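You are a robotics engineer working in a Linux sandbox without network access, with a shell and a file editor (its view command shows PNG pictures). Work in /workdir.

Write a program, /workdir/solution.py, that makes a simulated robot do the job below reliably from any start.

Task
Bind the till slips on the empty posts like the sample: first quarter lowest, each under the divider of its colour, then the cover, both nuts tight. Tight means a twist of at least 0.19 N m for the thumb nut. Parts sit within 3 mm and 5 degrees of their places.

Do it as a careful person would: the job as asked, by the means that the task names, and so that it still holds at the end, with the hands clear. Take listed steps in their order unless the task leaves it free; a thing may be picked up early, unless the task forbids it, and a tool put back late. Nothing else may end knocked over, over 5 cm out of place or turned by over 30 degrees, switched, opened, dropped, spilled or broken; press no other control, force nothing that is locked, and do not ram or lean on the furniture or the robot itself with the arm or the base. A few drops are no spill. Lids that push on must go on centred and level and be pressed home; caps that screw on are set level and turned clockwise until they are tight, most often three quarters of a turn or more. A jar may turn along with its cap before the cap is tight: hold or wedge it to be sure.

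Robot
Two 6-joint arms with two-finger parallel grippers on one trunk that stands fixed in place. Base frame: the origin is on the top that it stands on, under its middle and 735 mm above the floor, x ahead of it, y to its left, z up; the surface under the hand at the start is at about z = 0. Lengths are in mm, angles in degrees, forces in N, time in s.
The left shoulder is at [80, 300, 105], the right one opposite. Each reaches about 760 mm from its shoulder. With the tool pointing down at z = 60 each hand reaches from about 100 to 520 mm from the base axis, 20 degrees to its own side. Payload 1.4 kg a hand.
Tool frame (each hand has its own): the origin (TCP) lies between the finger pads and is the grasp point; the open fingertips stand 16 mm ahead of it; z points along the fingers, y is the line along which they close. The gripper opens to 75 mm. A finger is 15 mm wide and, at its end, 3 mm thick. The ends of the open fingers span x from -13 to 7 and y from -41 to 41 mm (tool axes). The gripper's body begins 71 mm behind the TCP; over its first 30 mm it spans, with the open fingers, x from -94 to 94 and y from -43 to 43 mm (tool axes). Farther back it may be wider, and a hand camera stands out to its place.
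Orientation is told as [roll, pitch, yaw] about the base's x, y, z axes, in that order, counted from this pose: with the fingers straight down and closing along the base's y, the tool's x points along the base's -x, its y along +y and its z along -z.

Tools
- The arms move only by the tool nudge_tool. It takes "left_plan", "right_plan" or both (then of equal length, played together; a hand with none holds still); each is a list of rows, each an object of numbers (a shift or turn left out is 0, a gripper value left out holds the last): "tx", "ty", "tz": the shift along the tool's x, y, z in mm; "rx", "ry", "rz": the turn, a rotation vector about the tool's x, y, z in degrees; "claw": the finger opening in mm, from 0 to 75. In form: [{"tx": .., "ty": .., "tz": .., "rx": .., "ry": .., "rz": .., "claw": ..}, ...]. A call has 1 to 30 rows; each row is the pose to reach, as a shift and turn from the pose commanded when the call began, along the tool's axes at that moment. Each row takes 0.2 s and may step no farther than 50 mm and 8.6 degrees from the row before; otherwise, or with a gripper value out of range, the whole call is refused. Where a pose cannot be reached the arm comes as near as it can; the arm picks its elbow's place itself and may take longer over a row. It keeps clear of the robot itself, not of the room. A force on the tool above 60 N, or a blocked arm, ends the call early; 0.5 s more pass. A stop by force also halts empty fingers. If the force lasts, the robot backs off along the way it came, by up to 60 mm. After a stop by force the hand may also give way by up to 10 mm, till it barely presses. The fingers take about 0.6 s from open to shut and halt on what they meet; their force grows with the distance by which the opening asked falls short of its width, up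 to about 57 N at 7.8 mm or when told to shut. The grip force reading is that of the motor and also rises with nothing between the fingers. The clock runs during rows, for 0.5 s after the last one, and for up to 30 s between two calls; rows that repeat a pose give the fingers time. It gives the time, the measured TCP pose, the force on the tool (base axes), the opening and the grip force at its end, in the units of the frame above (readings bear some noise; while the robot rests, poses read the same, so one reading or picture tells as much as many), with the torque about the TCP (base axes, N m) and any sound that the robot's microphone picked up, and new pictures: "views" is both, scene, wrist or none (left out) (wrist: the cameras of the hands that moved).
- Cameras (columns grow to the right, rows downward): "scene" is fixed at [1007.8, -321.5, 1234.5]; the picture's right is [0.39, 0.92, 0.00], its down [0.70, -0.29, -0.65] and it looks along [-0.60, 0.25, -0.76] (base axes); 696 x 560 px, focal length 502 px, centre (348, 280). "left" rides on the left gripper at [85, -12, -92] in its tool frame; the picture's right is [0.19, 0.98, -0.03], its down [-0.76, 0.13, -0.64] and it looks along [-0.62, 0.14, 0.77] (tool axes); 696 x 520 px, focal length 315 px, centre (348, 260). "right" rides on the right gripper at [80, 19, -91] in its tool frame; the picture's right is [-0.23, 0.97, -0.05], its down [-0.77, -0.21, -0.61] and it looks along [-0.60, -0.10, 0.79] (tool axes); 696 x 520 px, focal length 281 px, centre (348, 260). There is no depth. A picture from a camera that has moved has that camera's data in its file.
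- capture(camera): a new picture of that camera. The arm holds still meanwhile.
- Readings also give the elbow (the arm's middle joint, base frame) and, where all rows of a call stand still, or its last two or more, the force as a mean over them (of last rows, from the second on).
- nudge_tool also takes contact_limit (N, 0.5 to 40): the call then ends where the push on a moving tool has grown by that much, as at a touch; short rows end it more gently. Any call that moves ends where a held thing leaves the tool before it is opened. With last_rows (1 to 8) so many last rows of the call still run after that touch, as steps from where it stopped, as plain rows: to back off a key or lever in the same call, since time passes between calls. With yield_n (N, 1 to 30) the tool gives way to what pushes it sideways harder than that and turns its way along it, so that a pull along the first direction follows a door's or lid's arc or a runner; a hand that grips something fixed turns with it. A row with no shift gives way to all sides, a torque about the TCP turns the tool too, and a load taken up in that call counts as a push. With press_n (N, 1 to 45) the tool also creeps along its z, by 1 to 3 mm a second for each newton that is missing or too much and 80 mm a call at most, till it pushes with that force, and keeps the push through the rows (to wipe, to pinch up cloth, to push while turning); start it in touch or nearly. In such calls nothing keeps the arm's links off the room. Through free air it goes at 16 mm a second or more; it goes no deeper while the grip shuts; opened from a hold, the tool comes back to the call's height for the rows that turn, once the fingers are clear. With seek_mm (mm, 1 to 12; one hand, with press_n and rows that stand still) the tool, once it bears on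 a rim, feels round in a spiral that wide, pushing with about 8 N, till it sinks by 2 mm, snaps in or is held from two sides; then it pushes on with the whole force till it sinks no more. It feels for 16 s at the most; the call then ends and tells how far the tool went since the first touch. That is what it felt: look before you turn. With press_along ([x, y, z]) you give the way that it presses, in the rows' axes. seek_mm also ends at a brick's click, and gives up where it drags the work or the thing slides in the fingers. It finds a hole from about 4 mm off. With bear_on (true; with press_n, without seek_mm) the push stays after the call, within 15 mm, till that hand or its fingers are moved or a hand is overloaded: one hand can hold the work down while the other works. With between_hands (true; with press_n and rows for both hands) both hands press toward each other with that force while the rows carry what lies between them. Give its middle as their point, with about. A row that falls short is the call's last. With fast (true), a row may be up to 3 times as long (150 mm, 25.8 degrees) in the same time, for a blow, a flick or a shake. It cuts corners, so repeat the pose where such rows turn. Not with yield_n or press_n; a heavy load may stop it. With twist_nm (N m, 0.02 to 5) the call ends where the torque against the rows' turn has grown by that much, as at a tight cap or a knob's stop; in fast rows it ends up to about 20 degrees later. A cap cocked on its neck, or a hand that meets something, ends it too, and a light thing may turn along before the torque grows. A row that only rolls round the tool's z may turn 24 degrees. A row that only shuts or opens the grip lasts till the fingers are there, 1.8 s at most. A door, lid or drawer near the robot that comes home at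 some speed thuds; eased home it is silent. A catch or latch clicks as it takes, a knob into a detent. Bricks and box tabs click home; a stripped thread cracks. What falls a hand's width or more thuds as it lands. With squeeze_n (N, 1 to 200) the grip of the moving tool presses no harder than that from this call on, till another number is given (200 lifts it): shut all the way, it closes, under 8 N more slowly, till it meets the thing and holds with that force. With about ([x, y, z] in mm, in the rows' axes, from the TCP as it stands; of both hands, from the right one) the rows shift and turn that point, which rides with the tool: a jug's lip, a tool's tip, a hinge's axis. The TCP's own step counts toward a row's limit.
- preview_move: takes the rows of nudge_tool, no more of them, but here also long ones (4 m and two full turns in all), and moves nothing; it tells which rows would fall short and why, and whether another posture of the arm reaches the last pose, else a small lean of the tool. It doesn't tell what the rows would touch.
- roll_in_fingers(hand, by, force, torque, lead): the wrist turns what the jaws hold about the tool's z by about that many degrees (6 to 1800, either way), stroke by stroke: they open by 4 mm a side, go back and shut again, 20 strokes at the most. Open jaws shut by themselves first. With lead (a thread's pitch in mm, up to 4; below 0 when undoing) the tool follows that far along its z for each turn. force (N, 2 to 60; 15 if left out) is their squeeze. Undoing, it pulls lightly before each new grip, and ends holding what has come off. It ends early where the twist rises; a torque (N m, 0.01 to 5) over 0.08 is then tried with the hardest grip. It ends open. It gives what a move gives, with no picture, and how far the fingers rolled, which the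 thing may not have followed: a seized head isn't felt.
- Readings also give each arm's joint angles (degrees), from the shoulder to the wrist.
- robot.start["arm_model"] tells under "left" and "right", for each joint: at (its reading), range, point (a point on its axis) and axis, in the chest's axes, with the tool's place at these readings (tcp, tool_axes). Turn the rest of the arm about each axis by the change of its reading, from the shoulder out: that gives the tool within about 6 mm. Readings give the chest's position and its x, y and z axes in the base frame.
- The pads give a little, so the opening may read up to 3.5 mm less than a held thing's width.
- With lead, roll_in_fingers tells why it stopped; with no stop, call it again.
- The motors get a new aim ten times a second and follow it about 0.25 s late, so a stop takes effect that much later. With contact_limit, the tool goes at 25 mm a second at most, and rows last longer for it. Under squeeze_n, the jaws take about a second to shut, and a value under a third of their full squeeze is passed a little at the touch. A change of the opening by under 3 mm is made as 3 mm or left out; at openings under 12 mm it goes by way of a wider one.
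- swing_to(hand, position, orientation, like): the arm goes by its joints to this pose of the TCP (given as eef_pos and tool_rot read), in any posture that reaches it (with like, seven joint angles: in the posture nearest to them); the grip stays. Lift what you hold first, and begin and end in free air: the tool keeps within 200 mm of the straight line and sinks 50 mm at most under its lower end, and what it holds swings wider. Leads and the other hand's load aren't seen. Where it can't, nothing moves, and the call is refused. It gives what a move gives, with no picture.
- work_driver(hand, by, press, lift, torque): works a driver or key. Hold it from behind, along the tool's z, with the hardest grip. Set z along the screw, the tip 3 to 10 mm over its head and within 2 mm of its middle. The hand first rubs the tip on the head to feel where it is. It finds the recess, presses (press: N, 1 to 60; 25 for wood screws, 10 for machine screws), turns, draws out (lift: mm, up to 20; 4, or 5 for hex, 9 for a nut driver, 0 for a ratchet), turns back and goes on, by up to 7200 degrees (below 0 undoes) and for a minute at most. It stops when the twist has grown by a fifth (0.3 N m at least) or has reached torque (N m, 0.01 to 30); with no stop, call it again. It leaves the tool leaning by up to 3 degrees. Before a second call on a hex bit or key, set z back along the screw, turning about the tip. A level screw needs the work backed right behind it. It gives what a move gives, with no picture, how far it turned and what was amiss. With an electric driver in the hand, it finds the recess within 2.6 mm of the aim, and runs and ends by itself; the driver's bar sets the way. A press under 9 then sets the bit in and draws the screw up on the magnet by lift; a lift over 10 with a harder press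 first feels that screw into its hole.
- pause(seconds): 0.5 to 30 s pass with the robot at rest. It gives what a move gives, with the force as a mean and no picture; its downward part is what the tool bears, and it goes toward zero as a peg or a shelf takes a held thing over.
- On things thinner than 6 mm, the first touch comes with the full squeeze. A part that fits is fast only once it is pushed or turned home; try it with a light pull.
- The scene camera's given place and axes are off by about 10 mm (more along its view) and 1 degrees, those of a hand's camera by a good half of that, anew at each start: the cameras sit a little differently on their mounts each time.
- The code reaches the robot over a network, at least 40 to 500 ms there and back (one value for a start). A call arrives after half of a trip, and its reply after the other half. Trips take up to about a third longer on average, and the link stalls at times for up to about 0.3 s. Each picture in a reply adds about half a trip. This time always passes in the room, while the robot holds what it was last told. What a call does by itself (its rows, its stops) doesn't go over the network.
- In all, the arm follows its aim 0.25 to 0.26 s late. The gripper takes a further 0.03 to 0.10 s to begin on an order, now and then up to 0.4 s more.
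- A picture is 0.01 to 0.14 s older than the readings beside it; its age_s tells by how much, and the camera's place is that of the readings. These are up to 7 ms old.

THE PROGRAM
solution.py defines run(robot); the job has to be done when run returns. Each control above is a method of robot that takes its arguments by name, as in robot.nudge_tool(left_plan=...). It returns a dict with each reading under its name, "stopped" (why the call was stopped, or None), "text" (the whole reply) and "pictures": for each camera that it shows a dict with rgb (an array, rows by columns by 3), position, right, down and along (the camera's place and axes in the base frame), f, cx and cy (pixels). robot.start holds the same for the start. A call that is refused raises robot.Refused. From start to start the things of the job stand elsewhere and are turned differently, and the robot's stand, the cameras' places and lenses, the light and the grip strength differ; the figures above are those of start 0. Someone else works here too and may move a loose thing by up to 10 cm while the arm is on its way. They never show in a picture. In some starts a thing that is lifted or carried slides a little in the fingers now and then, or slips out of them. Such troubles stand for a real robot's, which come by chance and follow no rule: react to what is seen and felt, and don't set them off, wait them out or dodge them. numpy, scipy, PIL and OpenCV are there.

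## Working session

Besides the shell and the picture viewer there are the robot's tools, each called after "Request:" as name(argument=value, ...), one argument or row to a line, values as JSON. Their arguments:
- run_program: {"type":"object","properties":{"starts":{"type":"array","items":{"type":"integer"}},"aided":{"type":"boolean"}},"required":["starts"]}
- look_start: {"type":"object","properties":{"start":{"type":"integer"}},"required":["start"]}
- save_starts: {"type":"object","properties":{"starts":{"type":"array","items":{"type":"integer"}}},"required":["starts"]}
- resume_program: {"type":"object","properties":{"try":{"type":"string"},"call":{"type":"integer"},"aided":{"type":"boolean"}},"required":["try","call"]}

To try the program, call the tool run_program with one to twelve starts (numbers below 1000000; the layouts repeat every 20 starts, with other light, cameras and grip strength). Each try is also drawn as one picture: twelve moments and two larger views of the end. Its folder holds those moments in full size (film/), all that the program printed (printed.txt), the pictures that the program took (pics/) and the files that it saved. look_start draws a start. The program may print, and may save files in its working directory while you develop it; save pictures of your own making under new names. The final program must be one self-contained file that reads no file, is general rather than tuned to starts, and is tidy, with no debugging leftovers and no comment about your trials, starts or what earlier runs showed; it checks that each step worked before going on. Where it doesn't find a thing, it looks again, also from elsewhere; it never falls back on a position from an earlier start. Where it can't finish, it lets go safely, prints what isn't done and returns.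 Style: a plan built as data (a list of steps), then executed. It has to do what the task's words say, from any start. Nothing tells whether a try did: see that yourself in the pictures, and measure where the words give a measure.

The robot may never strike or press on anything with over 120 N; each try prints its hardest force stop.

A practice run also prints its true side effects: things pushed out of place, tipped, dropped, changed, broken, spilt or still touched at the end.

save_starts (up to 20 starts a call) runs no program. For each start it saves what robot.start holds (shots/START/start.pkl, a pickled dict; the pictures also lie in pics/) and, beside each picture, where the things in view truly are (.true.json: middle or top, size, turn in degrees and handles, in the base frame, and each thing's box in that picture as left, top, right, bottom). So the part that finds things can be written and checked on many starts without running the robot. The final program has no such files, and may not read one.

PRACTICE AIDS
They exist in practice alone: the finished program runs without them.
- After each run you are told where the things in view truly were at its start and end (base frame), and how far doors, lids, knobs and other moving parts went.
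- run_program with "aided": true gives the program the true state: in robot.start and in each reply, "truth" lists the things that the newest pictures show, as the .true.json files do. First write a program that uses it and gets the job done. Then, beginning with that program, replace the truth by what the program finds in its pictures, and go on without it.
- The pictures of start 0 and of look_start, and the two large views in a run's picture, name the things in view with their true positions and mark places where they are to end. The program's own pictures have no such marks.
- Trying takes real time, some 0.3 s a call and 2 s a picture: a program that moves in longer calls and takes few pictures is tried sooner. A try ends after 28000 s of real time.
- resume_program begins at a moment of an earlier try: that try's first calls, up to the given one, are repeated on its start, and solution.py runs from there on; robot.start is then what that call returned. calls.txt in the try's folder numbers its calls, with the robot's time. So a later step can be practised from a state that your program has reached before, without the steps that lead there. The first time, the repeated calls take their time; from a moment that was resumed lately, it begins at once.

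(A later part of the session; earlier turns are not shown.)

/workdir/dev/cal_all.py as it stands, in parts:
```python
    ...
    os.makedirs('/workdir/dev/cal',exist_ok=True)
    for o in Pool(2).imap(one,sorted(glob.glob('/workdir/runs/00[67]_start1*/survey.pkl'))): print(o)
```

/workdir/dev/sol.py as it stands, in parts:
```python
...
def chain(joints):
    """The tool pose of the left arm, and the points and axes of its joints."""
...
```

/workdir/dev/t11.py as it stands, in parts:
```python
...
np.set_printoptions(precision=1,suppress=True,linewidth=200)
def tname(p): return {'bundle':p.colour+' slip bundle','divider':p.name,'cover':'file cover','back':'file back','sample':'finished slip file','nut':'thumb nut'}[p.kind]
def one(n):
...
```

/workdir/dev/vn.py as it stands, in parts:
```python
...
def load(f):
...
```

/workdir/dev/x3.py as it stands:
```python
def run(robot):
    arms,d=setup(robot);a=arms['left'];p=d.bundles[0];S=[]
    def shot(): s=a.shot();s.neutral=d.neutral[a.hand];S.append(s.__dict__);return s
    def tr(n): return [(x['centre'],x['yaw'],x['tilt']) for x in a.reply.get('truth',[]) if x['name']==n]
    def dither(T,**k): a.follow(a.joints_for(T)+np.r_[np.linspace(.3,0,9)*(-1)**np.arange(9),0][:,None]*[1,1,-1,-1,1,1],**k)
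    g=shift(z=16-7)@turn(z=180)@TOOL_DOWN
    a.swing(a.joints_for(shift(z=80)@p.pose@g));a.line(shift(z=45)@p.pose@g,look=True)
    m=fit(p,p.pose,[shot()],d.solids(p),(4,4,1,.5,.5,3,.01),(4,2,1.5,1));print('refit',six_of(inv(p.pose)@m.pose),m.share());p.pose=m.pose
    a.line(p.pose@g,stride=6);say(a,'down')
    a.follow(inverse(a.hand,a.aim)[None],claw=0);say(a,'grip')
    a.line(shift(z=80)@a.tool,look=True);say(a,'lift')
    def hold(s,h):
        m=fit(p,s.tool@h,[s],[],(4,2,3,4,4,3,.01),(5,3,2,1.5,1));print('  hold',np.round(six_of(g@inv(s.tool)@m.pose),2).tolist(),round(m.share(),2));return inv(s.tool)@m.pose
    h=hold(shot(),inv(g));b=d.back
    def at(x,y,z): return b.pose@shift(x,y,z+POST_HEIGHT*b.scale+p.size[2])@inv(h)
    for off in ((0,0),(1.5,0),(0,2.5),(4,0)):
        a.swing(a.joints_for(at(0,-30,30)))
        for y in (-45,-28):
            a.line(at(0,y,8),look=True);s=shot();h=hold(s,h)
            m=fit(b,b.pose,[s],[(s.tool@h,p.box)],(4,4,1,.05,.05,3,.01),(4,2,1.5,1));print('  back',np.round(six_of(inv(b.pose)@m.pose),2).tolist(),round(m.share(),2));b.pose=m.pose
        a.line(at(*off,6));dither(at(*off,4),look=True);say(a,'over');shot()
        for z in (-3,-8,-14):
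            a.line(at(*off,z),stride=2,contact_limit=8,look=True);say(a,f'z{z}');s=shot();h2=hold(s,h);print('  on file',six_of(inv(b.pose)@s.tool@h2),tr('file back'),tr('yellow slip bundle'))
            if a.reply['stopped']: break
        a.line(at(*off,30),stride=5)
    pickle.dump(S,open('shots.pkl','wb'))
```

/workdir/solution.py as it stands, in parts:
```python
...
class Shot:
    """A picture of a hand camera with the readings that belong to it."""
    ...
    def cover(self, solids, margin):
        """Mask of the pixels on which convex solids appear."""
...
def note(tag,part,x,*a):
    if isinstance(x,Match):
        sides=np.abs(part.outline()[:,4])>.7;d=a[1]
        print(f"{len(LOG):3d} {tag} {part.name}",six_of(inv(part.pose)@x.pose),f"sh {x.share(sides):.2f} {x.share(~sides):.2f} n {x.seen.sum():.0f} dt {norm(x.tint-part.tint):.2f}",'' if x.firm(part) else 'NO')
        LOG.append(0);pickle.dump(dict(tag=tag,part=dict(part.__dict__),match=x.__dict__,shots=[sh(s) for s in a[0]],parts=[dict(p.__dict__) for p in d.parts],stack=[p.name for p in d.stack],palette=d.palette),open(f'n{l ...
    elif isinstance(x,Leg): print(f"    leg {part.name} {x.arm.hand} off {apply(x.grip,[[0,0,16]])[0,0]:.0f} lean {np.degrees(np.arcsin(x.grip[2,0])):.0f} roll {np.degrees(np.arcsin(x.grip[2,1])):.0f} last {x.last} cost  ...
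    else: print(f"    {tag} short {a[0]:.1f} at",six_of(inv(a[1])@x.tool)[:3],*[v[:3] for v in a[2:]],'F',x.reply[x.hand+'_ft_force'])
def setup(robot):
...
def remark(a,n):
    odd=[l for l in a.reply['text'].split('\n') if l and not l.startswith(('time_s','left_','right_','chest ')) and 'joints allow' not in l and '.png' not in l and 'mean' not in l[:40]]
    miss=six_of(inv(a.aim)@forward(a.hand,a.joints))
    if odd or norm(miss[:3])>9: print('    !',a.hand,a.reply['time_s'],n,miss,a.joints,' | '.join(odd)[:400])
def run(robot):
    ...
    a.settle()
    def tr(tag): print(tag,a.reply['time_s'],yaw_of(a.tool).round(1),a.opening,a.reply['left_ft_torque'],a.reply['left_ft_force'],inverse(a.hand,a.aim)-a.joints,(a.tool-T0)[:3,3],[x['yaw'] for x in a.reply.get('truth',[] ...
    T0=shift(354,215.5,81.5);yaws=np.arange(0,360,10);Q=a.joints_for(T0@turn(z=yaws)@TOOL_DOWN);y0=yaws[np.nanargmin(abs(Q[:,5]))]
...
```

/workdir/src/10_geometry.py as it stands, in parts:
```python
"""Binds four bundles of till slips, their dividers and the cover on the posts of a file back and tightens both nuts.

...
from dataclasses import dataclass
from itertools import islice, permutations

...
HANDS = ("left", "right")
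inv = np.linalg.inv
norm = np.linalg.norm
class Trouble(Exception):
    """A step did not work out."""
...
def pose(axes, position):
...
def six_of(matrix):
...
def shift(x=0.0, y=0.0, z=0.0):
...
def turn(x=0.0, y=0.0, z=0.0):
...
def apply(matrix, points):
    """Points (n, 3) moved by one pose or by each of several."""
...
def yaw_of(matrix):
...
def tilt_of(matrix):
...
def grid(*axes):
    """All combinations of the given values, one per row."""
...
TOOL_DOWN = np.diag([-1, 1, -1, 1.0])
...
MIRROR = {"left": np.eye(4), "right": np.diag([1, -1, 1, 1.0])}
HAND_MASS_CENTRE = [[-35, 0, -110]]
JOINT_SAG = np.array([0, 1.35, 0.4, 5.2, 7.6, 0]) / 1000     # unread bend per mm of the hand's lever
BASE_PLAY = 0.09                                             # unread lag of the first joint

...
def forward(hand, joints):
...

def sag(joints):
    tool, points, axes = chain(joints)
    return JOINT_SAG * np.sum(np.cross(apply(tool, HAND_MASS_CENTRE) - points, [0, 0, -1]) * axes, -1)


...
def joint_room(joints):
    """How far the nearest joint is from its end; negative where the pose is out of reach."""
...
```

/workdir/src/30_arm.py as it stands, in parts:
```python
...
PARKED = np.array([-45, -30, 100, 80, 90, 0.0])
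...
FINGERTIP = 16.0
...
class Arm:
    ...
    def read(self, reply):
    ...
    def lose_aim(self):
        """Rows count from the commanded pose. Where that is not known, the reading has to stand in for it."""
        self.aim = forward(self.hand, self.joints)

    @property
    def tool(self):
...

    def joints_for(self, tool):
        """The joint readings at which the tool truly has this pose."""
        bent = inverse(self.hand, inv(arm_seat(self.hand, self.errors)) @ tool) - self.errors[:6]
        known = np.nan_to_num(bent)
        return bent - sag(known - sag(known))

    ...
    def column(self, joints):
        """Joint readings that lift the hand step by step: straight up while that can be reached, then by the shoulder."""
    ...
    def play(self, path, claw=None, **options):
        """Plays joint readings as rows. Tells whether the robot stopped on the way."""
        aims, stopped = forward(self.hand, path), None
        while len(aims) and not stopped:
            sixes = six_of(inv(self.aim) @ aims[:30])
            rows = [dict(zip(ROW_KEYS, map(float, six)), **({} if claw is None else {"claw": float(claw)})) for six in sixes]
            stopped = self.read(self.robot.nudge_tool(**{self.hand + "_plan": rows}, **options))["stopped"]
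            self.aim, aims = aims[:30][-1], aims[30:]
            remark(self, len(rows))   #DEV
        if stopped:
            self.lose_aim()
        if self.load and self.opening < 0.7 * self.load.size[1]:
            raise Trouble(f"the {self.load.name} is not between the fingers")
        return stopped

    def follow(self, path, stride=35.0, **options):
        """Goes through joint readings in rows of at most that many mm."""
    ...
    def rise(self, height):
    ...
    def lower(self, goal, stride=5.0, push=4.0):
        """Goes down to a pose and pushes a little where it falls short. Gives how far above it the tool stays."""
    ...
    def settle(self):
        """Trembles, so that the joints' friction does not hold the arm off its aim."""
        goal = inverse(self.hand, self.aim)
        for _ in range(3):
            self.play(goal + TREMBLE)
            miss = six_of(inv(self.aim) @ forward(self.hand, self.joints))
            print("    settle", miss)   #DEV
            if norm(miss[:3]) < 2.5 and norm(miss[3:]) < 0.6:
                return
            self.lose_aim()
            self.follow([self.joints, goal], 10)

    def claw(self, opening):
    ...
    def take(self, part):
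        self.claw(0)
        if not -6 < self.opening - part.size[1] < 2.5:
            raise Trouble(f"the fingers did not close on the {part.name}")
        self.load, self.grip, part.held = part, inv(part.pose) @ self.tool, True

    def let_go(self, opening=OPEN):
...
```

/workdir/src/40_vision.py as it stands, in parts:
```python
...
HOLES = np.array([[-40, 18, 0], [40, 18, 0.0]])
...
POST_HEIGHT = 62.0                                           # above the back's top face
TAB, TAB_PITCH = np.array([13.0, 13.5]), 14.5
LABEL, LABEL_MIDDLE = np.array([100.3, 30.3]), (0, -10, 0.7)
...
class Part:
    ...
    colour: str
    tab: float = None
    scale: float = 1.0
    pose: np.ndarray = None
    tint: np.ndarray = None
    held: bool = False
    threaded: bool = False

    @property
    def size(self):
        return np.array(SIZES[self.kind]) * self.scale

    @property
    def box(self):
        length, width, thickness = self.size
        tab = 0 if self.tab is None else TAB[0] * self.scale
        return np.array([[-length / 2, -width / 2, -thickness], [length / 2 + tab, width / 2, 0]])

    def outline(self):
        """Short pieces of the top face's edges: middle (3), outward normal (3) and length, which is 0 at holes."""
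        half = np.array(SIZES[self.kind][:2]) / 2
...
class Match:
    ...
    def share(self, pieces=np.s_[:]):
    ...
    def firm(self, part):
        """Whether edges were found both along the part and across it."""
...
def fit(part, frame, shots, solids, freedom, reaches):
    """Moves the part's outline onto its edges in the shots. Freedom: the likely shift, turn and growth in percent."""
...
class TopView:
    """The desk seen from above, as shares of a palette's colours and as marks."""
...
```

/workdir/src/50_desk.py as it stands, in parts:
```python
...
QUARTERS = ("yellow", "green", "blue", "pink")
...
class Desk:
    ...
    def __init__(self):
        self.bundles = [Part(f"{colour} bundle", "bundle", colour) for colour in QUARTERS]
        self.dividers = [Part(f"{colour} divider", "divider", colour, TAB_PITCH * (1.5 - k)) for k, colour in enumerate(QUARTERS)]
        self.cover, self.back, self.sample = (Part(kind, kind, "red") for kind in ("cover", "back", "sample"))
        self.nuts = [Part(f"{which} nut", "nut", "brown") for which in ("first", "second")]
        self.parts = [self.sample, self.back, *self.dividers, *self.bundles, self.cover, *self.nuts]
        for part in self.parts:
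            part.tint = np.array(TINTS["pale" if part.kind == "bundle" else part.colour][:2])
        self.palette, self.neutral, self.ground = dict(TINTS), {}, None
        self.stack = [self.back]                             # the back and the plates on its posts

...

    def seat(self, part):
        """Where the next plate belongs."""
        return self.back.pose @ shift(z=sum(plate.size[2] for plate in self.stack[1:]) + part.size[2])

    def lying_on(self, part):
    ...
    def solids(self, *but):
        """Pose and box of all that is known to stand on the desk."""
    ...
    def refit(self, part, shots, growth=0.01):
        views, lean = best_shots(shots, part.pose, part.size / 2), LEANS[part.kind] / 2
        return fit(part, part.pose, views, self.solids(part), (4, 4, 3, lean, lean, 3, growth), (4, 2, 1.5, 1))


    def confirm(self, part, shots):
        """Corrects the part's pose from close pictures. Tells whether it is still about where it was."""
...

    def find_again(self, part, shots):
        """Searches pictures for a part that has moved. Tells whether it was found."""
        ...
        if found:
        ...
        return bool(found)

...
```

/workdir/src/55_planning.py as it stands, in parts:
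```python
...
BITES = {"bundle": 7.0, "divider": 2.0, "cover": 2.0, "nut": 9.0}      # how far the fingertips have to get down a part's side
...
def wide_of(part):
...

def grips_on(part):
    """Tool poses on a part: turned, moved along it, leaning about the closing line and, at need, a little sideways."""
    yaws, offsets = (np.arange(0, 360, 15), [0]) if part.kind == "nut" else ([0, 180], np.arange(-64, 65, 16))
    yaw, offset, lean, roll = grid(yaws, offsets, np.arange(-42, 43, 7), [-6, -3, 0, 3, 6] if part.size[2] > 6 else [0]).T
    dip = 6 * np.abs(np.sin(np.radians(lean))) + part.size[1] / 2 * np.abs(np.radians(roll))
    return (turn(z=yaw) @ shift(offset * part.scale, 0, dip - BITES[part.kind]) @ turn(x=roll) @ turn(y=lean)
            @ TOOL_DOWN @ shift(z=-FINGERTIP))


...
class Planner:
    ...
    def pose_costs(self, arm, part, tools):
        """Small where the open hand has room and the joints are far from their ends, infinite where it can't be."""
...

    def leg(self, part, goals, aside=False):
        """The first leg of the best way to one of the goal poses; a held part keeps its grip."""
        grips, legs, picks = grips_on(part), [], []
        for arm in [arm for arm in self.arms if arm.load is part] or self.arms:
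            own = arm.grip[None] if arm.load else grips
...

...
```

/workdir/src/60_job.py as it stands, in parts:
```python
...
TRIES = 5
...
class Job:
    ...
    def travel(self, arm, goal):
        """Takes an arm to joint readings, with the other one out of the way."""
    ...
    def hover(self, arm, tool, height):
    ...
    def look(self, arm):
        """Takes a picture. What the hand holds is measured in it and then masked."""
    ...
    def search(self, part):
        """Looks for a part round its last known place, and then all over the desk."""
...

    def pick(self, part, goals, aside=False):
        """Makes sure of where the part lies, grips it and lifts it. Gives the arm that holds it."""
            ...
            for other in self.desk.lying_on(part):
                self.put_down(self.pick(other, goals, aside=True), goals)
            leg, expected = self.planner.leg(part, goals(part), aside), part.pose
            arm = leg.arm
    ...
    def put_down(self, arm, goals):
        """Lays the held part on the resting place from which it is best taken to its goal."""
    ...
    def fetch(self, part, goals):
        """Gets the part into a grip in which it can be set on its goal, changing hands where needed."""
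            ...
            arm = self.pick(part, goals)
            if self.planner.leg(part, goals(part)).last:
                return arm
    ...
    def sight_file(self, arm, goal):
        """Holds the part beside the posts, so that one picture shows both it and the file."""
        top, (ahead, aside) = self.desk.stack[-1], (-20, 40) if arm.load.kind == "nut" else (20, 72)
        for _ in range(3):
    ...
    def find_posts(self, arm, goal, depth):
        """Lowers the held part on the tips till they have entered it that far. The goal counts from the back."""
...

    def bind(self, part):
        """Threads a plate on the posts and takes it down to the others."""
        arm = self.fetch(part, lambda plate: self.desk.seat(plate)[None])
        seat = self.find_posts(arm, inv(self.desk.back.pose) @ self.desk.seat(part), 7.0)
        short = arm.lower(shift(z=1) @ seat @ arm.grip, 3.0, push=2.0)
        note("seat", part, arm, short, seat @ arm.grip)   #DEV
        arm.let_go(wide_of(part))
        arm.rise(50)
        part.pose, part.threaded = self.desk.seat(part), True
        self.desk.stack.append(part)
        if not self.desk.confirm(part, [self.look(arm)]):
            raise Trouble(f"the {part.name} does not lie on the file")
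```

```bash
cd /workdir && cut -c1-200 runs/023_start0/printed.txt | head -18; cat > dev/t17.py <<'EOF'
import pickle,sys;sys.path.insert(0,'/workdir/dev')
from sol import *
np.set_printoptions(precision=2,suppress=True,linewidth=200)
D=[x for x in pickle.load(open('/workdir/runs/023_start0/D.pkl','rb')) if not x[4]]
dq=np.radians([x[0]-x[1] for x in D]);tau=[]
for aim,q,F,T,s in D:
    tool,p,ax=chain(q);tau.append(-np.sum((np.cross((tool[:3,3]-p)/1000,F)+T)*ax,-1))
tau=np.array(tau)
for j in range(6):
    A=np.c_[dq[:,j],np.ones(len(dq))];c=np.linalg.lstsq(A,tau[:,j],rcond=None)[0];print(j+1,c,np.std(tau[:,j]-A@c).round(3),np.ptp(tau[:,j]).round(2))
EOF
python3 dev/t17.py
```

```text
    settle [-1.2  0.8 -1.2  0.1  0.0 -0.3]
    settle [-0.8  0.9 -0.5  0.1  0.0 -0.4]
start 715.9 -109.7 33.6 [0.04, -0.03, 0.02] [-1.1, -0.1, -0.2] [ 0.2  0.4 -0.3  0.1  0.1 -0.2] [-0.7  0.6 -3.5] [66.0, -32.0]
pressed 718.8 -109.4 20.4 [-0.03, -0.02, -0.01] [-0.7, 0.7, 14.2] [-0.0  3.3  2.2 -0.5  3.0 -0.6] [-0.8  1.4 -4.9] [66.0, -31.0]
turned 728.6 72.5 20.4 [-0.03, 0.3, 0.23] [2.9, -2.1, 14.8] [ 0.2  2.9  2.6 -0.0 -2.8 -2.2] [-1.9 -1.2 -5.8] [66.0, 151.0]
after 729.9 72.2 20.4 [-0.09, 0.05, 0.13] [1.3, -0.1, 14.1] [ 0.3  3.0  2.5  0.0 -2.8 -1.8] [-2.1 -1.1 -5.9] [66.0, 151.0]
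eased 731.9 72.6 20.4 [-0.1, -0.12, 0.03] [-2.0, 0.6, -2.9] [ 0.4  0.1 -0.1 -0.1  0.6 -0.0] [-1.0  0.3 -4.1] [66.0, 151.0]
open 732.9 72.4 33.6 [-0.02, 0.05, 0.0] [1.0, 1.0, -0.2] [ 0.3  0.2 -0.1  0.2  0.6  0.1] [ 0.0 -0.1 -4.1] [66.0, 151.0]
    settle [ 0.4 -1.0 -0.2 -0.2 -0.5 -0.4]
    settle [ 0.4  1.5 -1.5 -0.1  0.4 -0.1]
back 746.3 -110.7 33.6 [-0.02, 0.01, -0.03] [0.8, -0.2, 0.8] [-0.3 -0.5  0.8 -0.6 -0.5  0.2] [ 0.3 -0.7 -3.5] [66.0, 151.0]
pressed 749.2 -110.2 20.7 [-0.06, 0.0, 0.04] [0.8, 0.3, 14.2] [-0.2  2.7  2.9 -1.0  2.5 -0.1] [-0.6  0.7 -5.1] [66.0, 151.0]
['stopped in row 6 (left hand): the torque grew by the amount asked; the commanded pose is now the measured one'] stopped in row 6 (left hand): the torque grew by the amount asked; the commanded pose 
turned 751.9 -131.4 20.7 [-0.04, 0.1, -0.04] [0.9, -0.4, 0.2] [0.0 0.0 0.0 0.0 0.0 0.0] [-0.1 -1.0 -3.4] [66.0, 131.0]
after 753.1 -131.4 20.7 [-0.1, 0.03, 0.04] [-0.1, 0.5, 0.0] [-0.0  0.0 -0.0  0.1 -0.1 -0.0] [ 0.1 -0.8 -3.5] [66.0, 131.0]
eased 754.0 -131.4 20.7 [-0.01, 0.17, -0.04] [3.8, -0.4, 3.7] [-0.2 -0.2  0.4 -0.3 -0.0 -0.1] [ 0.1 -0.6 -3.6] [66.0, 131.0]
open 755.0 -131.8 33.6 [-0.05, 0.01, 0.0] [1.3, 0.2, 1.7] [-0.0 -0.3  0.1 -0.1  0.1  0.3] [-0.5 -0.8 -4.9] [66.0, 131.0]
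    settle [-1.6  0.7  1.6 -0.3 -0.4  0.3]
1 [9.7  0.03] 0.21 0.87
2 [69.33  0.16] 0.498 4.86
3 [64.05  0.44] 0.866 5.68
4 [9.05 0.14] 0.511 2.16
5 [9.78 0.06] 0.119 1.11
6 [ 0.37 -0.03] 0.088 0.39
```

```bash
cd /workdir && python3 - <<'EOF'
import re
def sub(f,a,b,n=1):
    s=open(f).read();assert s.count(a)>=1,(f,a);open(f,'w').write(s.replace(a,b) if n==0 else s.replace(a,b,n))
g='src/10_geometry.py'
sub(g,'''BASE_PLAY = 0.09 ''','''JOINT_STIFFNESS = np.radians([80, 80, 80, 10, 10, 10]) * 1000        # N mm for each degree off the aim
BASE_PLAY = 0.09 ''')
sub(g,'''def sag(joints):
    tool, points, axes = chain(joints)
    return JOINT_SAG * np.sum(np.cross(apply(tool, HAND_MASS_CENTRE) - points, [0, 0, -1]) * axes, -1)
''','''def levers(joints, spot):
    """The lever on each joint of a downward force at a spot of the hand."""
    tool, points, axes = chain(joints)
    return np.sum(np.cross(apply(tool, [spot]) - points, [0, 0, -1]) * axes, -1)


def sag(joints):
    return JOINT_SAG * levers(joints, HAND_MASS_CENTRE)


def pressing(joints, force):
    """The aim at which the tool, held up at these joint angles, presses straight down with that many newtons."""
    return joints + force * levers(joints, [0, 0, 0]) / JOINT_STIFFNESS
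''')
sub(g,'HAND_MASS_CENTRE = [[-35, 0, -110]]','HAND_MASS_CENTRE = [-35, 0, -110]')
a='src/30_arm.py'
sub(a,'''        self.aim = forward(self.hand, self.joints)

''','''        self.aim, self.aim_unsure = forward(self.hand, self.joints), True

''')
sub(a,'''            print("    settle", miss)   #DEV
            if norm(miss[:3]) < 2.5 and norm(miss[3:]) < 0.6:
                return
            self.lose_aim()
''','''            say("    settle", miss, self.aim_unsure)   #DEV
            if not self.aim_unsure and norm(miss[:3]) < 3 and norm(miss[3:]) < 0.8:
                return
            self.aim, self.aim_unsure = forward(self.hand, self.joints), False
''')
sub(a,'''        if self.load and self.opening < 0.7 * self.load.size[1]:
''','''        if self.load and not self.holding:
''')
sub(a,'''    def joints_for(self, tool):''','''    @property
    def holding(self):
        return bool(self.load) and -6 < self.opening - self.load.size[1] < 2.5

    def joints_for(self, tool):''')
sub(a,'''        self.claw(0)
        if not -6 < self.opening - part.size[1] < 2.5:
            raise Trouble(f"the fingers did not close on the {part.name}")
        self.load, self.grip, part.held = part, inv(part.pose) @ self.tool, True
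''','''        self.claw(0)
        self.load, self.grip, part.held = part, inv(part.pose) @ self.tool, True
        if not self.holding:
            raise Trouble(f"the fingers did not close on the {part.name}")
''')
d='src/50_desk.py'
sub(d,'''    def seat(self, part):
        """Where the next plate belongs."""
        return self.back.pose @ shift(z=sum(plate.size[2] for plate in self.stack[1:]) + part.size[2])
''','''    def top(self):
        return [part for part in self.stack if part.kind != "nut"][-1]

    def seats(self, part):
        """Where the part belongs if it comes next; a nut may be turned any way."""
        level = self.top().pose @ shift(z=part.size[2])
        if part.kind != "nut":
            return level[None]
        return level @ shift(*HOLES[self.nuts.index(part)] * part.scale) @ turn(z=np.arange(0, 360, 15))
''')
sub(d,'# the back and the plates on its posts','# the back and what is on its posts')
sub(d,'''(4, 2, 1.5, 1))


    def confirm''','''(4, 2, 1.5, 1))

    def confirm''')
sub(d,'''    def find_again(''','''    def gap_under(self, nut, shots):
        """How high a nut stands above its seat; infinite if it is not seen on its post."""
        seat = self.seats(nut)[0]
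        match = fit(nut, shift(z=THREAD / 2) @ seat, shots, self.solids(nut), (1.5, 1.5, 3, 0.01, 0.01, 0.01, 0.01), (4, 3, 2, 1.5, 1))
        note("gap", nut, match, shots, self, seat)   #DEV
        return (match.pose - seat)[2, 3] if match.firm(nut) and norm((match.pose - seat)[:2, 3]) < 3 else np.inf

    def find_again(''')
sub('src/40_vision.py','''TAB, TAB_PITCH''','''THREAD = 4.0                                                 # how far a nut has to be screwed down
TAB, TAB_PITCH''')
p='src/55_planning.py'
sub(p,'''    def leg(self, part, goals, aside=False):
        """The first leg of the best way to one of the goal poses; a held part keeps its grip."""
        grips, legs, picks = grips_on(part), [], []
''','''    def leg(self, part, aside=False):
        """The first leg of the part's best way to its seat; a held part keeps its grip."""
        grips, goals, legs, picks = grips_on(part), self.desk.seats(part), [], []
''')
sub(p,'''def grips_on(part):
    """Tool poses on a part: turned, moved along it, leaning about the closing line and, at need, a little sideways."""
    yaws, offsets = (np.arange(0, 360, 15), [0]) if part.kind == "nut" else ([0, 180], np.arange(-64, 65, 16))
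    yaw, offset, lean, roll = grid(yaws, offsets, np.arange(-42, 43, 7), [-6, -3, 0, 3, 6] if part.size[2] > 6 else [0]).T
    dip = 6 * np.abs(np.sin(np.radians(lean))) + part.size[1] / 2 * np.abs(np.radians(roll))
    return (turn(z=yaw) @ shift(offset * part.scale, 0, dip - BITES[part.kind]) @ turn(x=roll) @ turn(y=lean)
            @ TOOL_DOWN @ shift(z=-FINGERTIP))
''','''def grip_on(part, yaw, offset, lean, roll):
    """The tool's pose on a part: turned, moved along it, leaning about the closing line and rolled sideways."""
    dip = 6 * np.abs(np.sin(np.radians(lean))) + part.size[1] / 2 * np.abs(np.radians(roll))
    return (turn(z=yaw) @ shift(offset * part.scale, 0, dip - BITES[part.kind]) @ turn(x=roll) @ turn(y=lean)
            @ TOOL_DOWN @ shift(z=-FINGERTIP))


def grips_on(part):
    yaws, offsets = (np.arange(0, 360, 15), [0]) if part.kind == "nut" else ([0, 180], np.arange(-64, 65, 16))
    return grip_on(part, *grid(yaws, offsets, np.arange(-42, 43, 7), [-6, -3, 0, 3, 6] if part.size[2] > 6 else [0]).T)
''')
s=open(p).read().rstrip('\n')+'''

    def stroke(self, nut):
        """An arm, and the poses 3 degrees apart through which it best turns a nut clockwise on its post."""
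        options = []
        for arm, lean in product(self.arms, np.arange(-21, 22, 7)):
            grips = shift(z=THREAD / 2) @ grip_on(nut, -np.arange(0, 540, 3), 0, lean, 0)
            tools = self.desk.seats(nut)[0] @ grips
            costs = self.pose_costs(arm, nut, tools)
            costs[joint_room(pressing(np.nan_to_num(arm.joints_for(tools)), PRESS)) < 0] = np.inf
            for count in (60, 45, 30, 15):
                totals = np.lib.stride_tricks.sliding_window_view(costs, count).mean(1) + 60 / count + abs(lean) / 5
                options.append((totals.min(), arm, grips[totals.argmin():][:count]))
        cost, arm, grips = min(options, key=lambda option: option[0])
        if np.isinf(cost):
            raise Trouble(f"no hand can turn the {nut.name}")
        return arm, grips

'''
open(p,'w').write(s)
sub(p,'''MAST = ''','''PRESS = 15.0                                                 # newtons on a nut, so that the file does not turn with it
MAST = ''')
sub(g,'islice, permutations','islice, permutations, product')
j='src/60_job.py'
s=open(j).read()
s=s.replace('goals(part), aside','aside').replace(', goals(part))',')').replace(', goals, aside',', aside').replace(', goals)',')')
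s=s.replace('self.desk.stack[-1], (-20','self.desk.top(), (-20')
s=s[:s.index('    def bind(self')]+'''    def bind(self, part):
        """Threads a part on the posts and takes it down as far as it goes."""
        desk, loose = self.desk, THREAD * (part.kind == "nut")
        arm = self.fetch(part)
        seat = self.find_posts(arm, inv(desk.back.pose) @ self.planner.leg(part).place, 6.0 if loose else 7.0)
        short = arm.lower(shift(z=max(loose, 1)) @ seat @ arm.grip, 3.0, push=2.0)
        note("seat", part, arm, short, seat @ arm.grip)   #DEV
        arm.let_go(wide_of(part))
        arm.rise(40)
        part.pose, part.threaded = desk.seats(part)[0], True
        desk.stack.append(part)
        shots = [self.look(arm)]
        if not desk.confirm(desk.top(), shots) or loose and desk.gap_under(part, shots) > 2 * THREAD:
            desk.stack.remove(part)
            part.threaded = False
            raise Trouble(f"the {part.name} does not sit on the file")

    def tighten(self, nut):
        """Screws a nut down stroke by stroke, till the twist stops a stroke right at its start."""
        desk, turned = self.desk, 0.0
        arm, grips = self.planner.stroke(nut)
        self.sight_nut(arm, nut, grips[[-1, 0]])
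        path = arm.joints_for(desk.seats(nut)[0] @ grips)
        arm.follow(arm.column(path[0])[8::-1], 6)
        while turned < MOST_TURNS * 360:
            arm.settle()
            arm.take(nut)
            arm.follow([path[0], pressing(path[0], PRESS)], 6)
            start, rows = arm.tool, path[1::2] if turned < FREE_TURNS * 360 else path[1:31]
            twist = np.interp(turned / 360, [MOST_TURNS - 3, MOST_TURNS - 1], TWISTS)
            stopped = arm.play(pressing(rows, PRESS), twist_nm=float(twist))
            gain = norm(six_of(inv(start) @ arm.tool)[3:])
            say("    stroke", round(turned + gain), round(gain), bool(stopped), arm.reply[arm.hand + "_ft_torque"], arm.reply[arm.hand + "_ft_force"], (arm.tool - desk.seats(nut)[0])[:3, 3], arm.opening)   #DEV
            turned += gain
            if not stopped:
                arm.follow([pressing(rows[-1], PRESS), rows[-1]], 10)
            arm.let_go(wide_of(nut))
            nut.pose = desk.seats(nut)[0]
            if stopped and gain < 15:
                break
            arm.follow(np.vstack([arm.joints, path[:int(gain / 3)][::-1]]))
        else:
            raise Trouble(f"the {nut.name} does not get tight")
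        if self.sight_nut(arm, nut, grips[[0, -1]]) > THREAD * 0.6:
            raise Trouble(f"the {nut.name} jams above the cover")

    def sight_nut(self, arm, nut, grips):
        """Makes sure from above these grips that the nut is on its post. Gives how high it stands above the cover."""
        shots = []
        for grip in grips:
            self.hover(arm, self.desk.seats(nut)[0] @ grip, 40)
            arm.claw(wide_of(nut))
            shots.append(self.look(arm))
        if not self.desk.confirm(self.desk.top(), shots):
            self.search(self.desk.top())
            raise Trouble("the file has moved")
        gap = self.desk.gap_under(nut, shots)
        if np.isinf(gap):
            raise Trouble(f"the {nut.name} is not seen on its post")
        return gap

    # ------------------------------------------------------------ ending a step

    def recover(self):
        """After a mishap: lays down what is still held, frees the hands and looks for what has been lost."""
        for arm in self.arms:
            part = arm.load
            if arm.holding and part not in self.desk.stack:
                self.put_down(arm)
            elif part:
                arm.let_go(wide_of(part))
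                self.search(self.desk.top() if part in self.desk.stack else part)

    def withdraw(self):
        for arm in self.arms:
            self.travel(arm, PARKED)


@dataclass
class Step:
    title: str
    action: callable
    parts: tuple = ()


def make_plan(job):
    desk = job.desk
    plates = [plate for quarter in zip(desk.bundles, desk.dividers) for plate in quarter] + [desk.cover]
    plan = [Step("find the parts", job.survey)]
    plan += [Step(f"bind the {plate.name}", job.bind, (plate,)) for plate in plates]
    for nut in desk.nuts:
        plan += [Step(f"set the {nut.name} on its post", job.bind, (nut,)), Step(f"tighten the {nut.name}", job.tighten, (nut,))]
    return plan + [Step("take the hands clear", job.withdraw)]


def carry_out(job, step):
    """Tries a step till it works. Tells whether it did."""
    for _ in range(TRIES):
        try:
            job.recover()
            step.action(*step.parts)
            return True
        except (Trouble, job.robot.Refused) as trouble:
            print(f"{step.title}: {trouble}")
    return False


def run(robot):
    job = Job(robot)
    plan = make_plan(job)
    for done, step in enumerate(plan):
        if not carry_out(job, step):
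            carry_out(job, plan[-1])
            print("not done:", "; ".join(left.title for left in plan[done:-1]))
            return
    print("done: the slips are bound and both nuts are tight")
'''
s=s.replace('''PECKS = ''','''FREE_TURNS, MOST_TURNS = 4, 10                               # a nut is turned briskly at first, and never farther than this
TWISTS = (0.3, 0.22)                                         # N m that end a stroke; the lesser once the pads seem to slip
PECKS = ''')
open(j,'w').write(s)
EOF
cat > dev/x0.py <<'EOF'


import pickle,os,hashlib,time,traceback,copy,builtins
np.set_printoptions(precision=1,suppress=True,linewidth=200,floatmode='fixed')
LOG=[];G=dict(calls=0,truth={},fails=0)
def say(*a):
    with open('log.txt','a') as f: builtins.print(*a,file=f)
def print(*a): say('#',*a,f"(call {G['calls']})");G['fails']+=1;G['last']=' '.join(map(str,a))
def sh(s): return dict(s.__dict__,rgb=cv2.imencode('.png',s.rgb)[1],clear=np.packbits(s.clear))
def note(tag,part,x,*a):
    if isinstance(x,Match):
        sides=np.abs(part.outline()[:,4])>.7;d=a[1]
        say(f"{len(LOG):3d} {tag} {part.name}",six_of(inv(a[2] if len(a)>2 else part.pose)@x.pose),f"sh {x.share(sides):.2f} {x.share(~sides):.2f} n {x.seen.sum():.0f} dt {norm(x.tint-part.tint):.2f}",'' if x.firm(part) else 'NO')
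        LOG.append(0);pickle.dump(dict(tag=tag,part=dict(part.__dict__),match=x.__dict__,shots=[sh(s) for s in a[0]],parts=[dict(p.__dict__) for p in d.parts],stack=[p.name for p in d.stack],palette=d.palette),open(f'n{len(LOG)-1:03d}.pkl','wb'))
    elif isinstance(x,Leg): say(f"    leg {part.name} {x.arm.hand} off {apply(x.grip,[[0,0,16]])[0,0]:.0f} lean {np.degrees(np.arcsin(x.grip[2,0])):.0f} roll {np.degrees(np.arcsin(x.grip[2,1])):.0f} last {x.last} cost {x.cost:.1f} at",part.pose[:3,3],f"call {G['calls']}")
    else: say(f"    {tag} short {a[0]:.1f} at",six_of(inv(a[1])@x.tool)[:3],*[v[:3] for v in a[2:]],'F',x.reply[x.hand+'_ft_force'])
def save(job,f):
    d=job.desk;pickle.dump(([{k:v for k,v in a.__dict__.items() if k in('errors','mount','aim','aim_unsure','drift')} for a in job.arms],[p.__dict__ for p in d.parts],d.palette,d.neutral,[p.name for p in d.stack],G['survey']),open(f,'wb'))
def restore(job,f):
    d=job.desk;arms,parts,d.palette,d.neutral,st,G['survey']=pickle.load(open(f,'rb'));g,views=pickle.load(open(G['survey'],'rb'))
    for p,v in zip(d.parts+job.arms,parts+arms): p.__dict__.update(v)
    d.ground=TopView.__new__(TopView);d.ground.__dict__=g;d.stack=[p for n in st for p in d.parts if p.name==n]
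    for h,q,v in views:
        s=Shot.__new__(Shot);s.__dict__=v;s.rgb=cv2.imdecode(v['rgb'],1);s.clear=np.unpackbits(v['clear'])[:s.rgb[...,0].size].reshape(s.rgb.shape[:2])>0;job.views.append((job.arms[HANDS.index(h)],q,s))
def remark(a,n):
    G['calls']+=1
    odd=[l for l in a.reply['text'].split('\n') if l and not l.startswith(('time_s','left_','right_','chest ')) and 'joints allow' not in l and '.png' not in l and 'mean' not in l[:40] and 'torque grew' not in l]
    miss=six_of(inv(a.aim)@forward(a.hand,a.joints))
    if odd or (norm(miss[:3])>9 and not (a.load and a.load.threaded)): say('    !',a.hand,a.reply['time_s'],'call',G['calls'],n,miss,a.joints,a.opening,' | '.join(odd)[:400])
    if a.reply.get('truth'): G['truth'][G['calls']]=a.reply['truth']
def verdict(robot):
    r=robot.nudge_tool(left_plan=[{}],views='scene');T=r.get('truth');out=f"t={r['time_s']:.0f} troubles {G['fails']-1}"
    if not T: return out
    by={x['name']:x for x in T};b=by['file back'];F=shift(*b['centre'])@turn(z=b['yaw']);bad=[];z=-99
    for n in [f'{c} {k}' for c in QUARTERS for k in('slip bundle','divider')]+['file cover']:
        if n not in by: bad.append(n+'?');continue
        x,y,h=apply(inv(F),[by[n]['centre']])[0];x-=6.5*('divider' in n)
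        if np.hypot(x,y)>3 or abs((by[n]['yaw']-b['yaw']+180)%360-180)>4 or not(z==-99 or 1<h-z<8): bad.append(n)
        z=h
    N=[apply(inv(F),[x['centre']])[0]-[0,0,z] for x in T if x['name']=='thumb nut']
    return out+f" bad {bad} nuts {np.round(N).astype(int).tolist()}"
_carry=carry_out
def carry_out(job,step):
    if step.title=='find the parts':
        try: return _carry(job,step)
        finally:
            G['survey']=os.path.abspath('survey.pkl');pickle.dump((job.desk.ground and job.desk.ground.__dict__,[(a.hand,q,sh(s)) for a,q,s in job.views]),open('survey.pkl','wb'))
            for p in job.desk.parts:
                if p.pose is not None: say('   ',p.name,p.pose[:3,3],yaw_of(p.pose).round(),tilt_of(p.pose).round(1),round(p.scale,3))
    say('##',step.title,'call',G['calls']);save(job,f"state{G['calls']}.pkl");return _carry(job,step)
_run=run
def run(robot):
    if robot.start.get('truth'): G['truth'][0]=robot.start['truth']
    try:
        if RESUME:
            folder,call,title=RESUME;G['calls']=call+1
            robot.start.update(robot.nudge_tool(left_plan=[{}],right_plan=[{}],views='wrist'))
            job=Job(robot);restore(job,f'/workdir/runs/{folder}/state{call}.pkl');plan=make_plan(job)
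            ok=all(carry_out(job,s) for s in plan[[s.title for s in plan].index(title):]);print('done' if ok else 'not done')
        else: _run(robot)
    except Exception: say(traceback.format_exc());G['last']='CRASH '+traceback.format_exc()[-200:]
    v=G['last'][:60+150*('CRASH' in G['last'])]+' | '+verdict(robot);say('VERDICT',v);builtins.print(v);pickle.dump(G['truth'],open('truth.pkl','wb'))
RESUME=None
EOF
cat > dev/resume.sh <<'EOF'
#!/bin/bash
# usage: resume.sh folder call  (call must be one of the '##' lines in log.txt)
cd /workdir; t=$(grep -E "^## .* call $2$" runs/$1/log.txt | sed -E 's/^## (.*) call.*/\1/')
echo "RESUME=('$1',$2,'$t')" > dev/xr.py; cat dev/xr.py; dev/build.sh dev/x0.py dev/xr.py "${@:3}"
EOF
chmod +x dev/resume.sh; dev/build.sh dev/x0.py; python3 -m pyflakes solution.py 2>&1 | head; python3 -c "import solution"; df -h /workdir | tail -1; du -sh runs; grep -n "goals" src/60_job.py
```

```text
python3.13: No module named pyflakes
/dev/vda        252G  4.0G   78G   5% /
1.6G	runs
```

Request:
run_program(
  starts=[100,101,102,103],
  aided=true,
)

```text
start 100: the program ran to its end; ended at 1247 s after 529 calls; force stops 0; side effects: none; picture: runs/024_start100/film.png
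truly, at the start (base frame, mm): file back middle [389.0, 240.0, 37.0], turned 66.0 degrees; yellow slip bundle middle [533.0, 350.0, 8.0], turned -16.0 degrees; yellow divider middle [211.0, -45.0, 11.0], turned 21.0 degrees; green slip bundle middle [502.0, 574.0, 8.0], turned 136.0 degrees; green divider middle [441.0, -28.0, 18.0], turned 64.0 degrees; blue slip bundle middle [489.0, 463.0, 8.0], turned 162.0 degrees; blue divider middle [239.0, 67.0, 13.0], turned -9.0 degrees; pink slip bundle middle [470.0, 111.0, 8.0], turned -83.0 degrees; pink divider middle [278.0, -128.0, 13.0], turned -156.0 degrees; file cover middle [451.0, -53.0, 15.0], turned -172.0 degrees; thumb nut middle [572.0, 263.0, 6.0], turned 41.0 degrees; thumb nut middle [543.0, 234.0, 10.0], turned 136.0 degrees; black desk pad middle [389.0, 202.0, 2.0], turned 86.0 degrees; finished slip file middle [357.0, 464.0, 39.0], turned 83.0 degrees; sample sign middle [286.0, 474.0, 59.0], turned 86.0 degrees; wooden rest middle [448.0, -95.0, 8.0], turned 86.0 degrees
truly, at the end (base frame, mm): file back middle [389.0, 239.0, 37.0], turned 66.0 degrees; yellow slip bundle middle [388.0, 240.0, 14.0], turned 66.0 degrees; yellow divider middle [392.0, 245.0, 20.0], turned 66.0 degrees; green slip bundle middle [389.0, 239.0, 25.0], turned 66.0 degrees; green divider middle [392.0, 245.0, 31.0], turned 66.0 degrees; blue slip bundle middle [389.0, 239.0, 37.0], turned 66.0 degrees; blue divider middle [391.0, 245.0, 43.0], turned 66.0 degrees; pink slip bundle middle [389.0, 239.0, 49.0], turned 66.0 degrees; pink divider middle [391.0, 245.0, 55.0], turned 66.0 degrees; file cover middle [389.0, 239.0, 58.0], turned 66.0 degrees; thumb nut middle [572.0, 263.0, 6.0], turned 41.0 degrees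; thumb nut middle [357.0, 210.0, 69.0], turned 142.0 degrees; sample sign middle [286.0, 474.0, 59.0], turned 86.0 degrees; finished slip file middle [357.0, 463.0, 39.0], turned 83.0 degrees; black desk pad middle [389.0, 202.0, 2.0], turned 86.0 degrees
not done: set the first nut on its post; tighten the first n | t=1247 troubles 5 bad [] nuts [[96, -157, -52], [-40, 17, 11]]

start 101: the program ran to its end; ended at 1445 s after 679 calls; force stops 0; side effects: none; picture: runs/024_start101/film.png
truly, at the start (base frame, mm): file back middle [342.0, 279.0, 27.0], turned 115.0 degrees; yellow slip bundle middle [521.0, 387.0, -1.0], turned -55.0 degrees; yellow divider middle [352.0, 6.0, 4.0], turned 15.0 degrees; green slip bundle middle [472.0, 649.0, -1.0], turned 4.0 degrees; green divider middle [520.0, -50.0, 6.0], turned 26.0 degrees; blue slip bundle middle [460.0, 537.0, -1.0], turned 29.0 degrees; blue divider middle [268.0, 86.0, 3.0], turned -28.0 degrees; pink slip bundle middle [465.0, 143.0, -1.0], turned 156.0 degrees; pink divider middle [278.0, -72.0, 3.0], turned 135.0 degrees; file cover middle [524.0, 27.0, 5.0], turned 167.0 degrees; thumb nut middle [502.0, 263.0, 1.0], turned -111.0 degrees; thumb nut middle [558.0, 248.0, 1.0], turned 17.0 degrees; black desk pad middle [405.0, 263.0, -7.0], turned 96.0 degrees; finished slip file middle [326.0, 513.0, 29.0], turned 93.0 degrees; sample sign middle [251.0, 510.0, 42.0], turned 96.0 degrees; wooden rest middle [346.0, 8.0, -1.0], turned 96.0 degrees
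truly, at the end (base frame, mm): file back middle [301.0, 277.0, 27.0], turned 102.0 degrees; yellow slip bundle middle [301.0, 277.0, 4.0], turned 102.0 degrees; yellow divider middle [300.0, 283.0, 10.0], turned 102.0 degrees; green slip bundle middle [302.0, 277.0, 16.0], turned 102.0 degrees; green divider middle [300.0, 283.0, 22.0], turned 102.0 degrees; blue slip bundle middle [301.0, 276.0, 27.0], turned 102.0 degrees; blue divider middle [300.0, 283.0, 33.0], turned 102.0 degrees; pink slip bundle middle [301.0, 276.0, 39.0], turned 102.0 degrees; pink divider middle [301.0, 282.0, 45.0], turned 102.0 degrees; file cover middle [301.0, 277.0, 47.0], turned 102.0 degrees; thumb nut middle [419.0, 299.0, 1.0], turned -109.0 degrees; thumb nut middle [292.0, 236.0, 55.0], turned 118.0 degrees; sample sign middle [251.0, 510.0, 42.0], turned 96.0 degrees; finished slip file middle [326.0, 513.0, 29.0], turned 93.0 degrees; black desk pad middle [405.0, 263.0, -7.0], turned 96.0 degrees
not done: set the second nut on its post; tighten the second | t=1445 troubles 8 bad [] nuts [[-3, -120, -46], [-38, 17, 8]]

start 102: the program ran to its end; ended at 388 s after 206 calls; force stops 0; side effects: none; picture: runs/024_start102/film.png
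truly, at the start (base frame, mm): file back middle [367.0, 216.0, 33.0], turned 177.0 degrees; yellow slip bundle middle [439.0, 496.0, 3.0], turned -156.0 degrees; yellow divider middle [290.0, -39.0, 9.0], turned -164.0 degrees; green slip bundle middle [444.0, 618.0, 3.0], turned -107.0 degrees; green divider middle [529.0, 42.0, 11.0], turned -74.0 degrees; blue slip bundle middle [487.0, 73.0, 3.0], turned 174.0 degrees; blue divider middle [295.0, 85.0, 6.0], turned -111.0 degrees; pink slip bundle middle [453.0, 402.0, 3.0], turned 11.0 degrees; pink divider middle [328.0, -134.0, 9.0], turned 13.0 degrees; file cover middle [488.0, -36.0, 10.0], turned -177.0 degrees; thumb nut middle [384.0, 295.0, 5.0], turned -138.0 degrees; thumb nut middle [557.0, 252.0, 2.0], turned 29.0 degrees; black desk pad middle [379.0, 217.0, -3.0], turned 95.0 degrees; finished slip file middle [300.0, 474.0, 35.0], turned 92.0 degrees; sample sign middle [224.0, 472.0, 49.0], turned 95.0 degrees; wooden rest middle [493.0, -71.0, 3.0], turned 95.0 degrees
truly, at the end (base frame, mm): file back middle [367.0, 216.0, 33.0], turned 177.0 degrees; yellow slip bundle middle [367.0, 216.0, 10.0], turned 176.0 degrees; yellow divider middle [361.0, 217.0, 16.0], turned 176.0 degrees; green slip bundle middle [368.0, 217.0, 22.0], turned 176.0 degrees; green divider middle [168.0, 238.0, -2.0], turned -91.0 degrees; blue slip bundle middle [487.0, 73.0, 3.0], turned 174.0 degrees; blue divider middle [295.0, 85.0, 6.0], turned -111.0 degrees; pink slip bundle middle [453.0, 402.0, 3.0], turned 11.0 degrees; pink divider middle [328.0, -134.0, 9.0], turned 13.0 degrees; file cover middle [488.0, -36.0, 10.0], turned -177.0 degrees; thumb nut middle [384.0, 295.0, 5.0], turned -138.0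 degrees; thumb nut middle [557.0, 252.0, 2.0], turned 29.0 degrees; sample sign middle [224.0, 472.0, 49.0], turned 95.0 degrees; black desk pad middle [379.0, 217.0, -3.0], turned 95.0 degrees; finished slip file middle [300.0, 474.0, 35.0], turned 92.0 degrees; wooden rest middle [320.0, -51.0, 3.0], turned 94.0 degrees
not done: bind the green divider; bind the blue bundle; bind | t=388 troubles 5 bad ['green divider', 'blue slip bundle', 'blue divider', 'pink slip bundle', 'pink divider', 'file cover'] nuts [[-13, -80, -5], [-188, -46, -8]]

start 103: the program ran to its end; ended at 465 s after 213 calls; force stops 0; side effects: none; picture: runs/024_start103/film.png
truly, at the start (base frame, mm): file back middle [335.0, 195.0, 27.0], turned 90.0 degrees; yellow slip bundle middle [455.0, 343.0, 0.0], turned 131.0 degrees; yellow divider middle [292.0, -35.0, 8.0], turned 99.0 degrees; green slip bundle middle [369.0, 625.0, -1.0], turned 30.0 degrees; green divider middle [512.0, -151.0, -2.0], turned -60.0 degrees; blue slip bundle middle [471.0, 101.0, 0.0], turned -176.0 degrees; blue divider middle [234.0, 81.0, 3.0], turned 47.0 degrees; pink slip bundle middle [537.0, 522.0, 0.0], turned -70.0 degrees; pink divider middle [333.0, -118.0, 7.0], turned -162.0 degrees; file cover middle [492.0, -12.0, 6.0], turned -159.0 degrees; thumb nut middle [392.0, 246.0, 2.0], turned 61.0 degrees; thumb nut middle [425.0, 170.0, 2.0], turned -82.0 degrees; black desk pad middle [392.0, 218.0, -6.0], turned 94.0 degrees; finished slip file middle [320.0, 468.0, 29.0], turned 91.0 degrees; sample sign middle [248.0, 468.0, 51.0], turned 94.0 degrees; wooden rest middle [496.0, -63.0, 0.0], turned 94.0 degrees
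truly, at the end (base frame, mm): file back middle [336.0, 195.0, 27.0], turned 90.0 degrees; yellow slip bundle middle [335.0, 195.0, 5.0], turned 90.0 degrees; yellow divider middle [336.0, 200.0, 11.0], turned 90.0 degrees; green slip bundle middle [336.0, 194.0, 17.0], turned 90.0 degrees; green divider middle [336.0, 201.0, 22.0], turned 90.0 degrees; blue slip bundle middle [336.0, 194.0, 28.0], turned 90.0 degrees; blue divider middle [336.0, 201.0, 33.0], turned 90.0 degrees; pink slip bundle middle [538.0, 522.0, 0.0], turned -70.0 degrees; pink divider middle [334.0, -118.0, 7.0], turned -162.0 degrees; file cover middle [492.0, -12.0, 6.0], turned -159.0 degrees; thumb nut middle [392.0, 246.0, 2.0], turned 61.0 degrees; thumb nut middle [425.0, 170.0, 2.0], turned -82.0 degrees; sample sign middle [248.0, 468.0, 51.0], turned 94.0 degrees; finished slip file middle [320.0, 468.0, 29.0], turned 91.0 degrees; black desk pad middle [392.0, 218.0, -6.0], turned 94.0 degrees
not done: bind the pink bundle; bind the pink divider; bind  | t=465 troubles 5 bad ['pink slip bundle', 'pink divider', 'file cover'] nuts [[51, -56, -4], [-25, -89, -4]]
```

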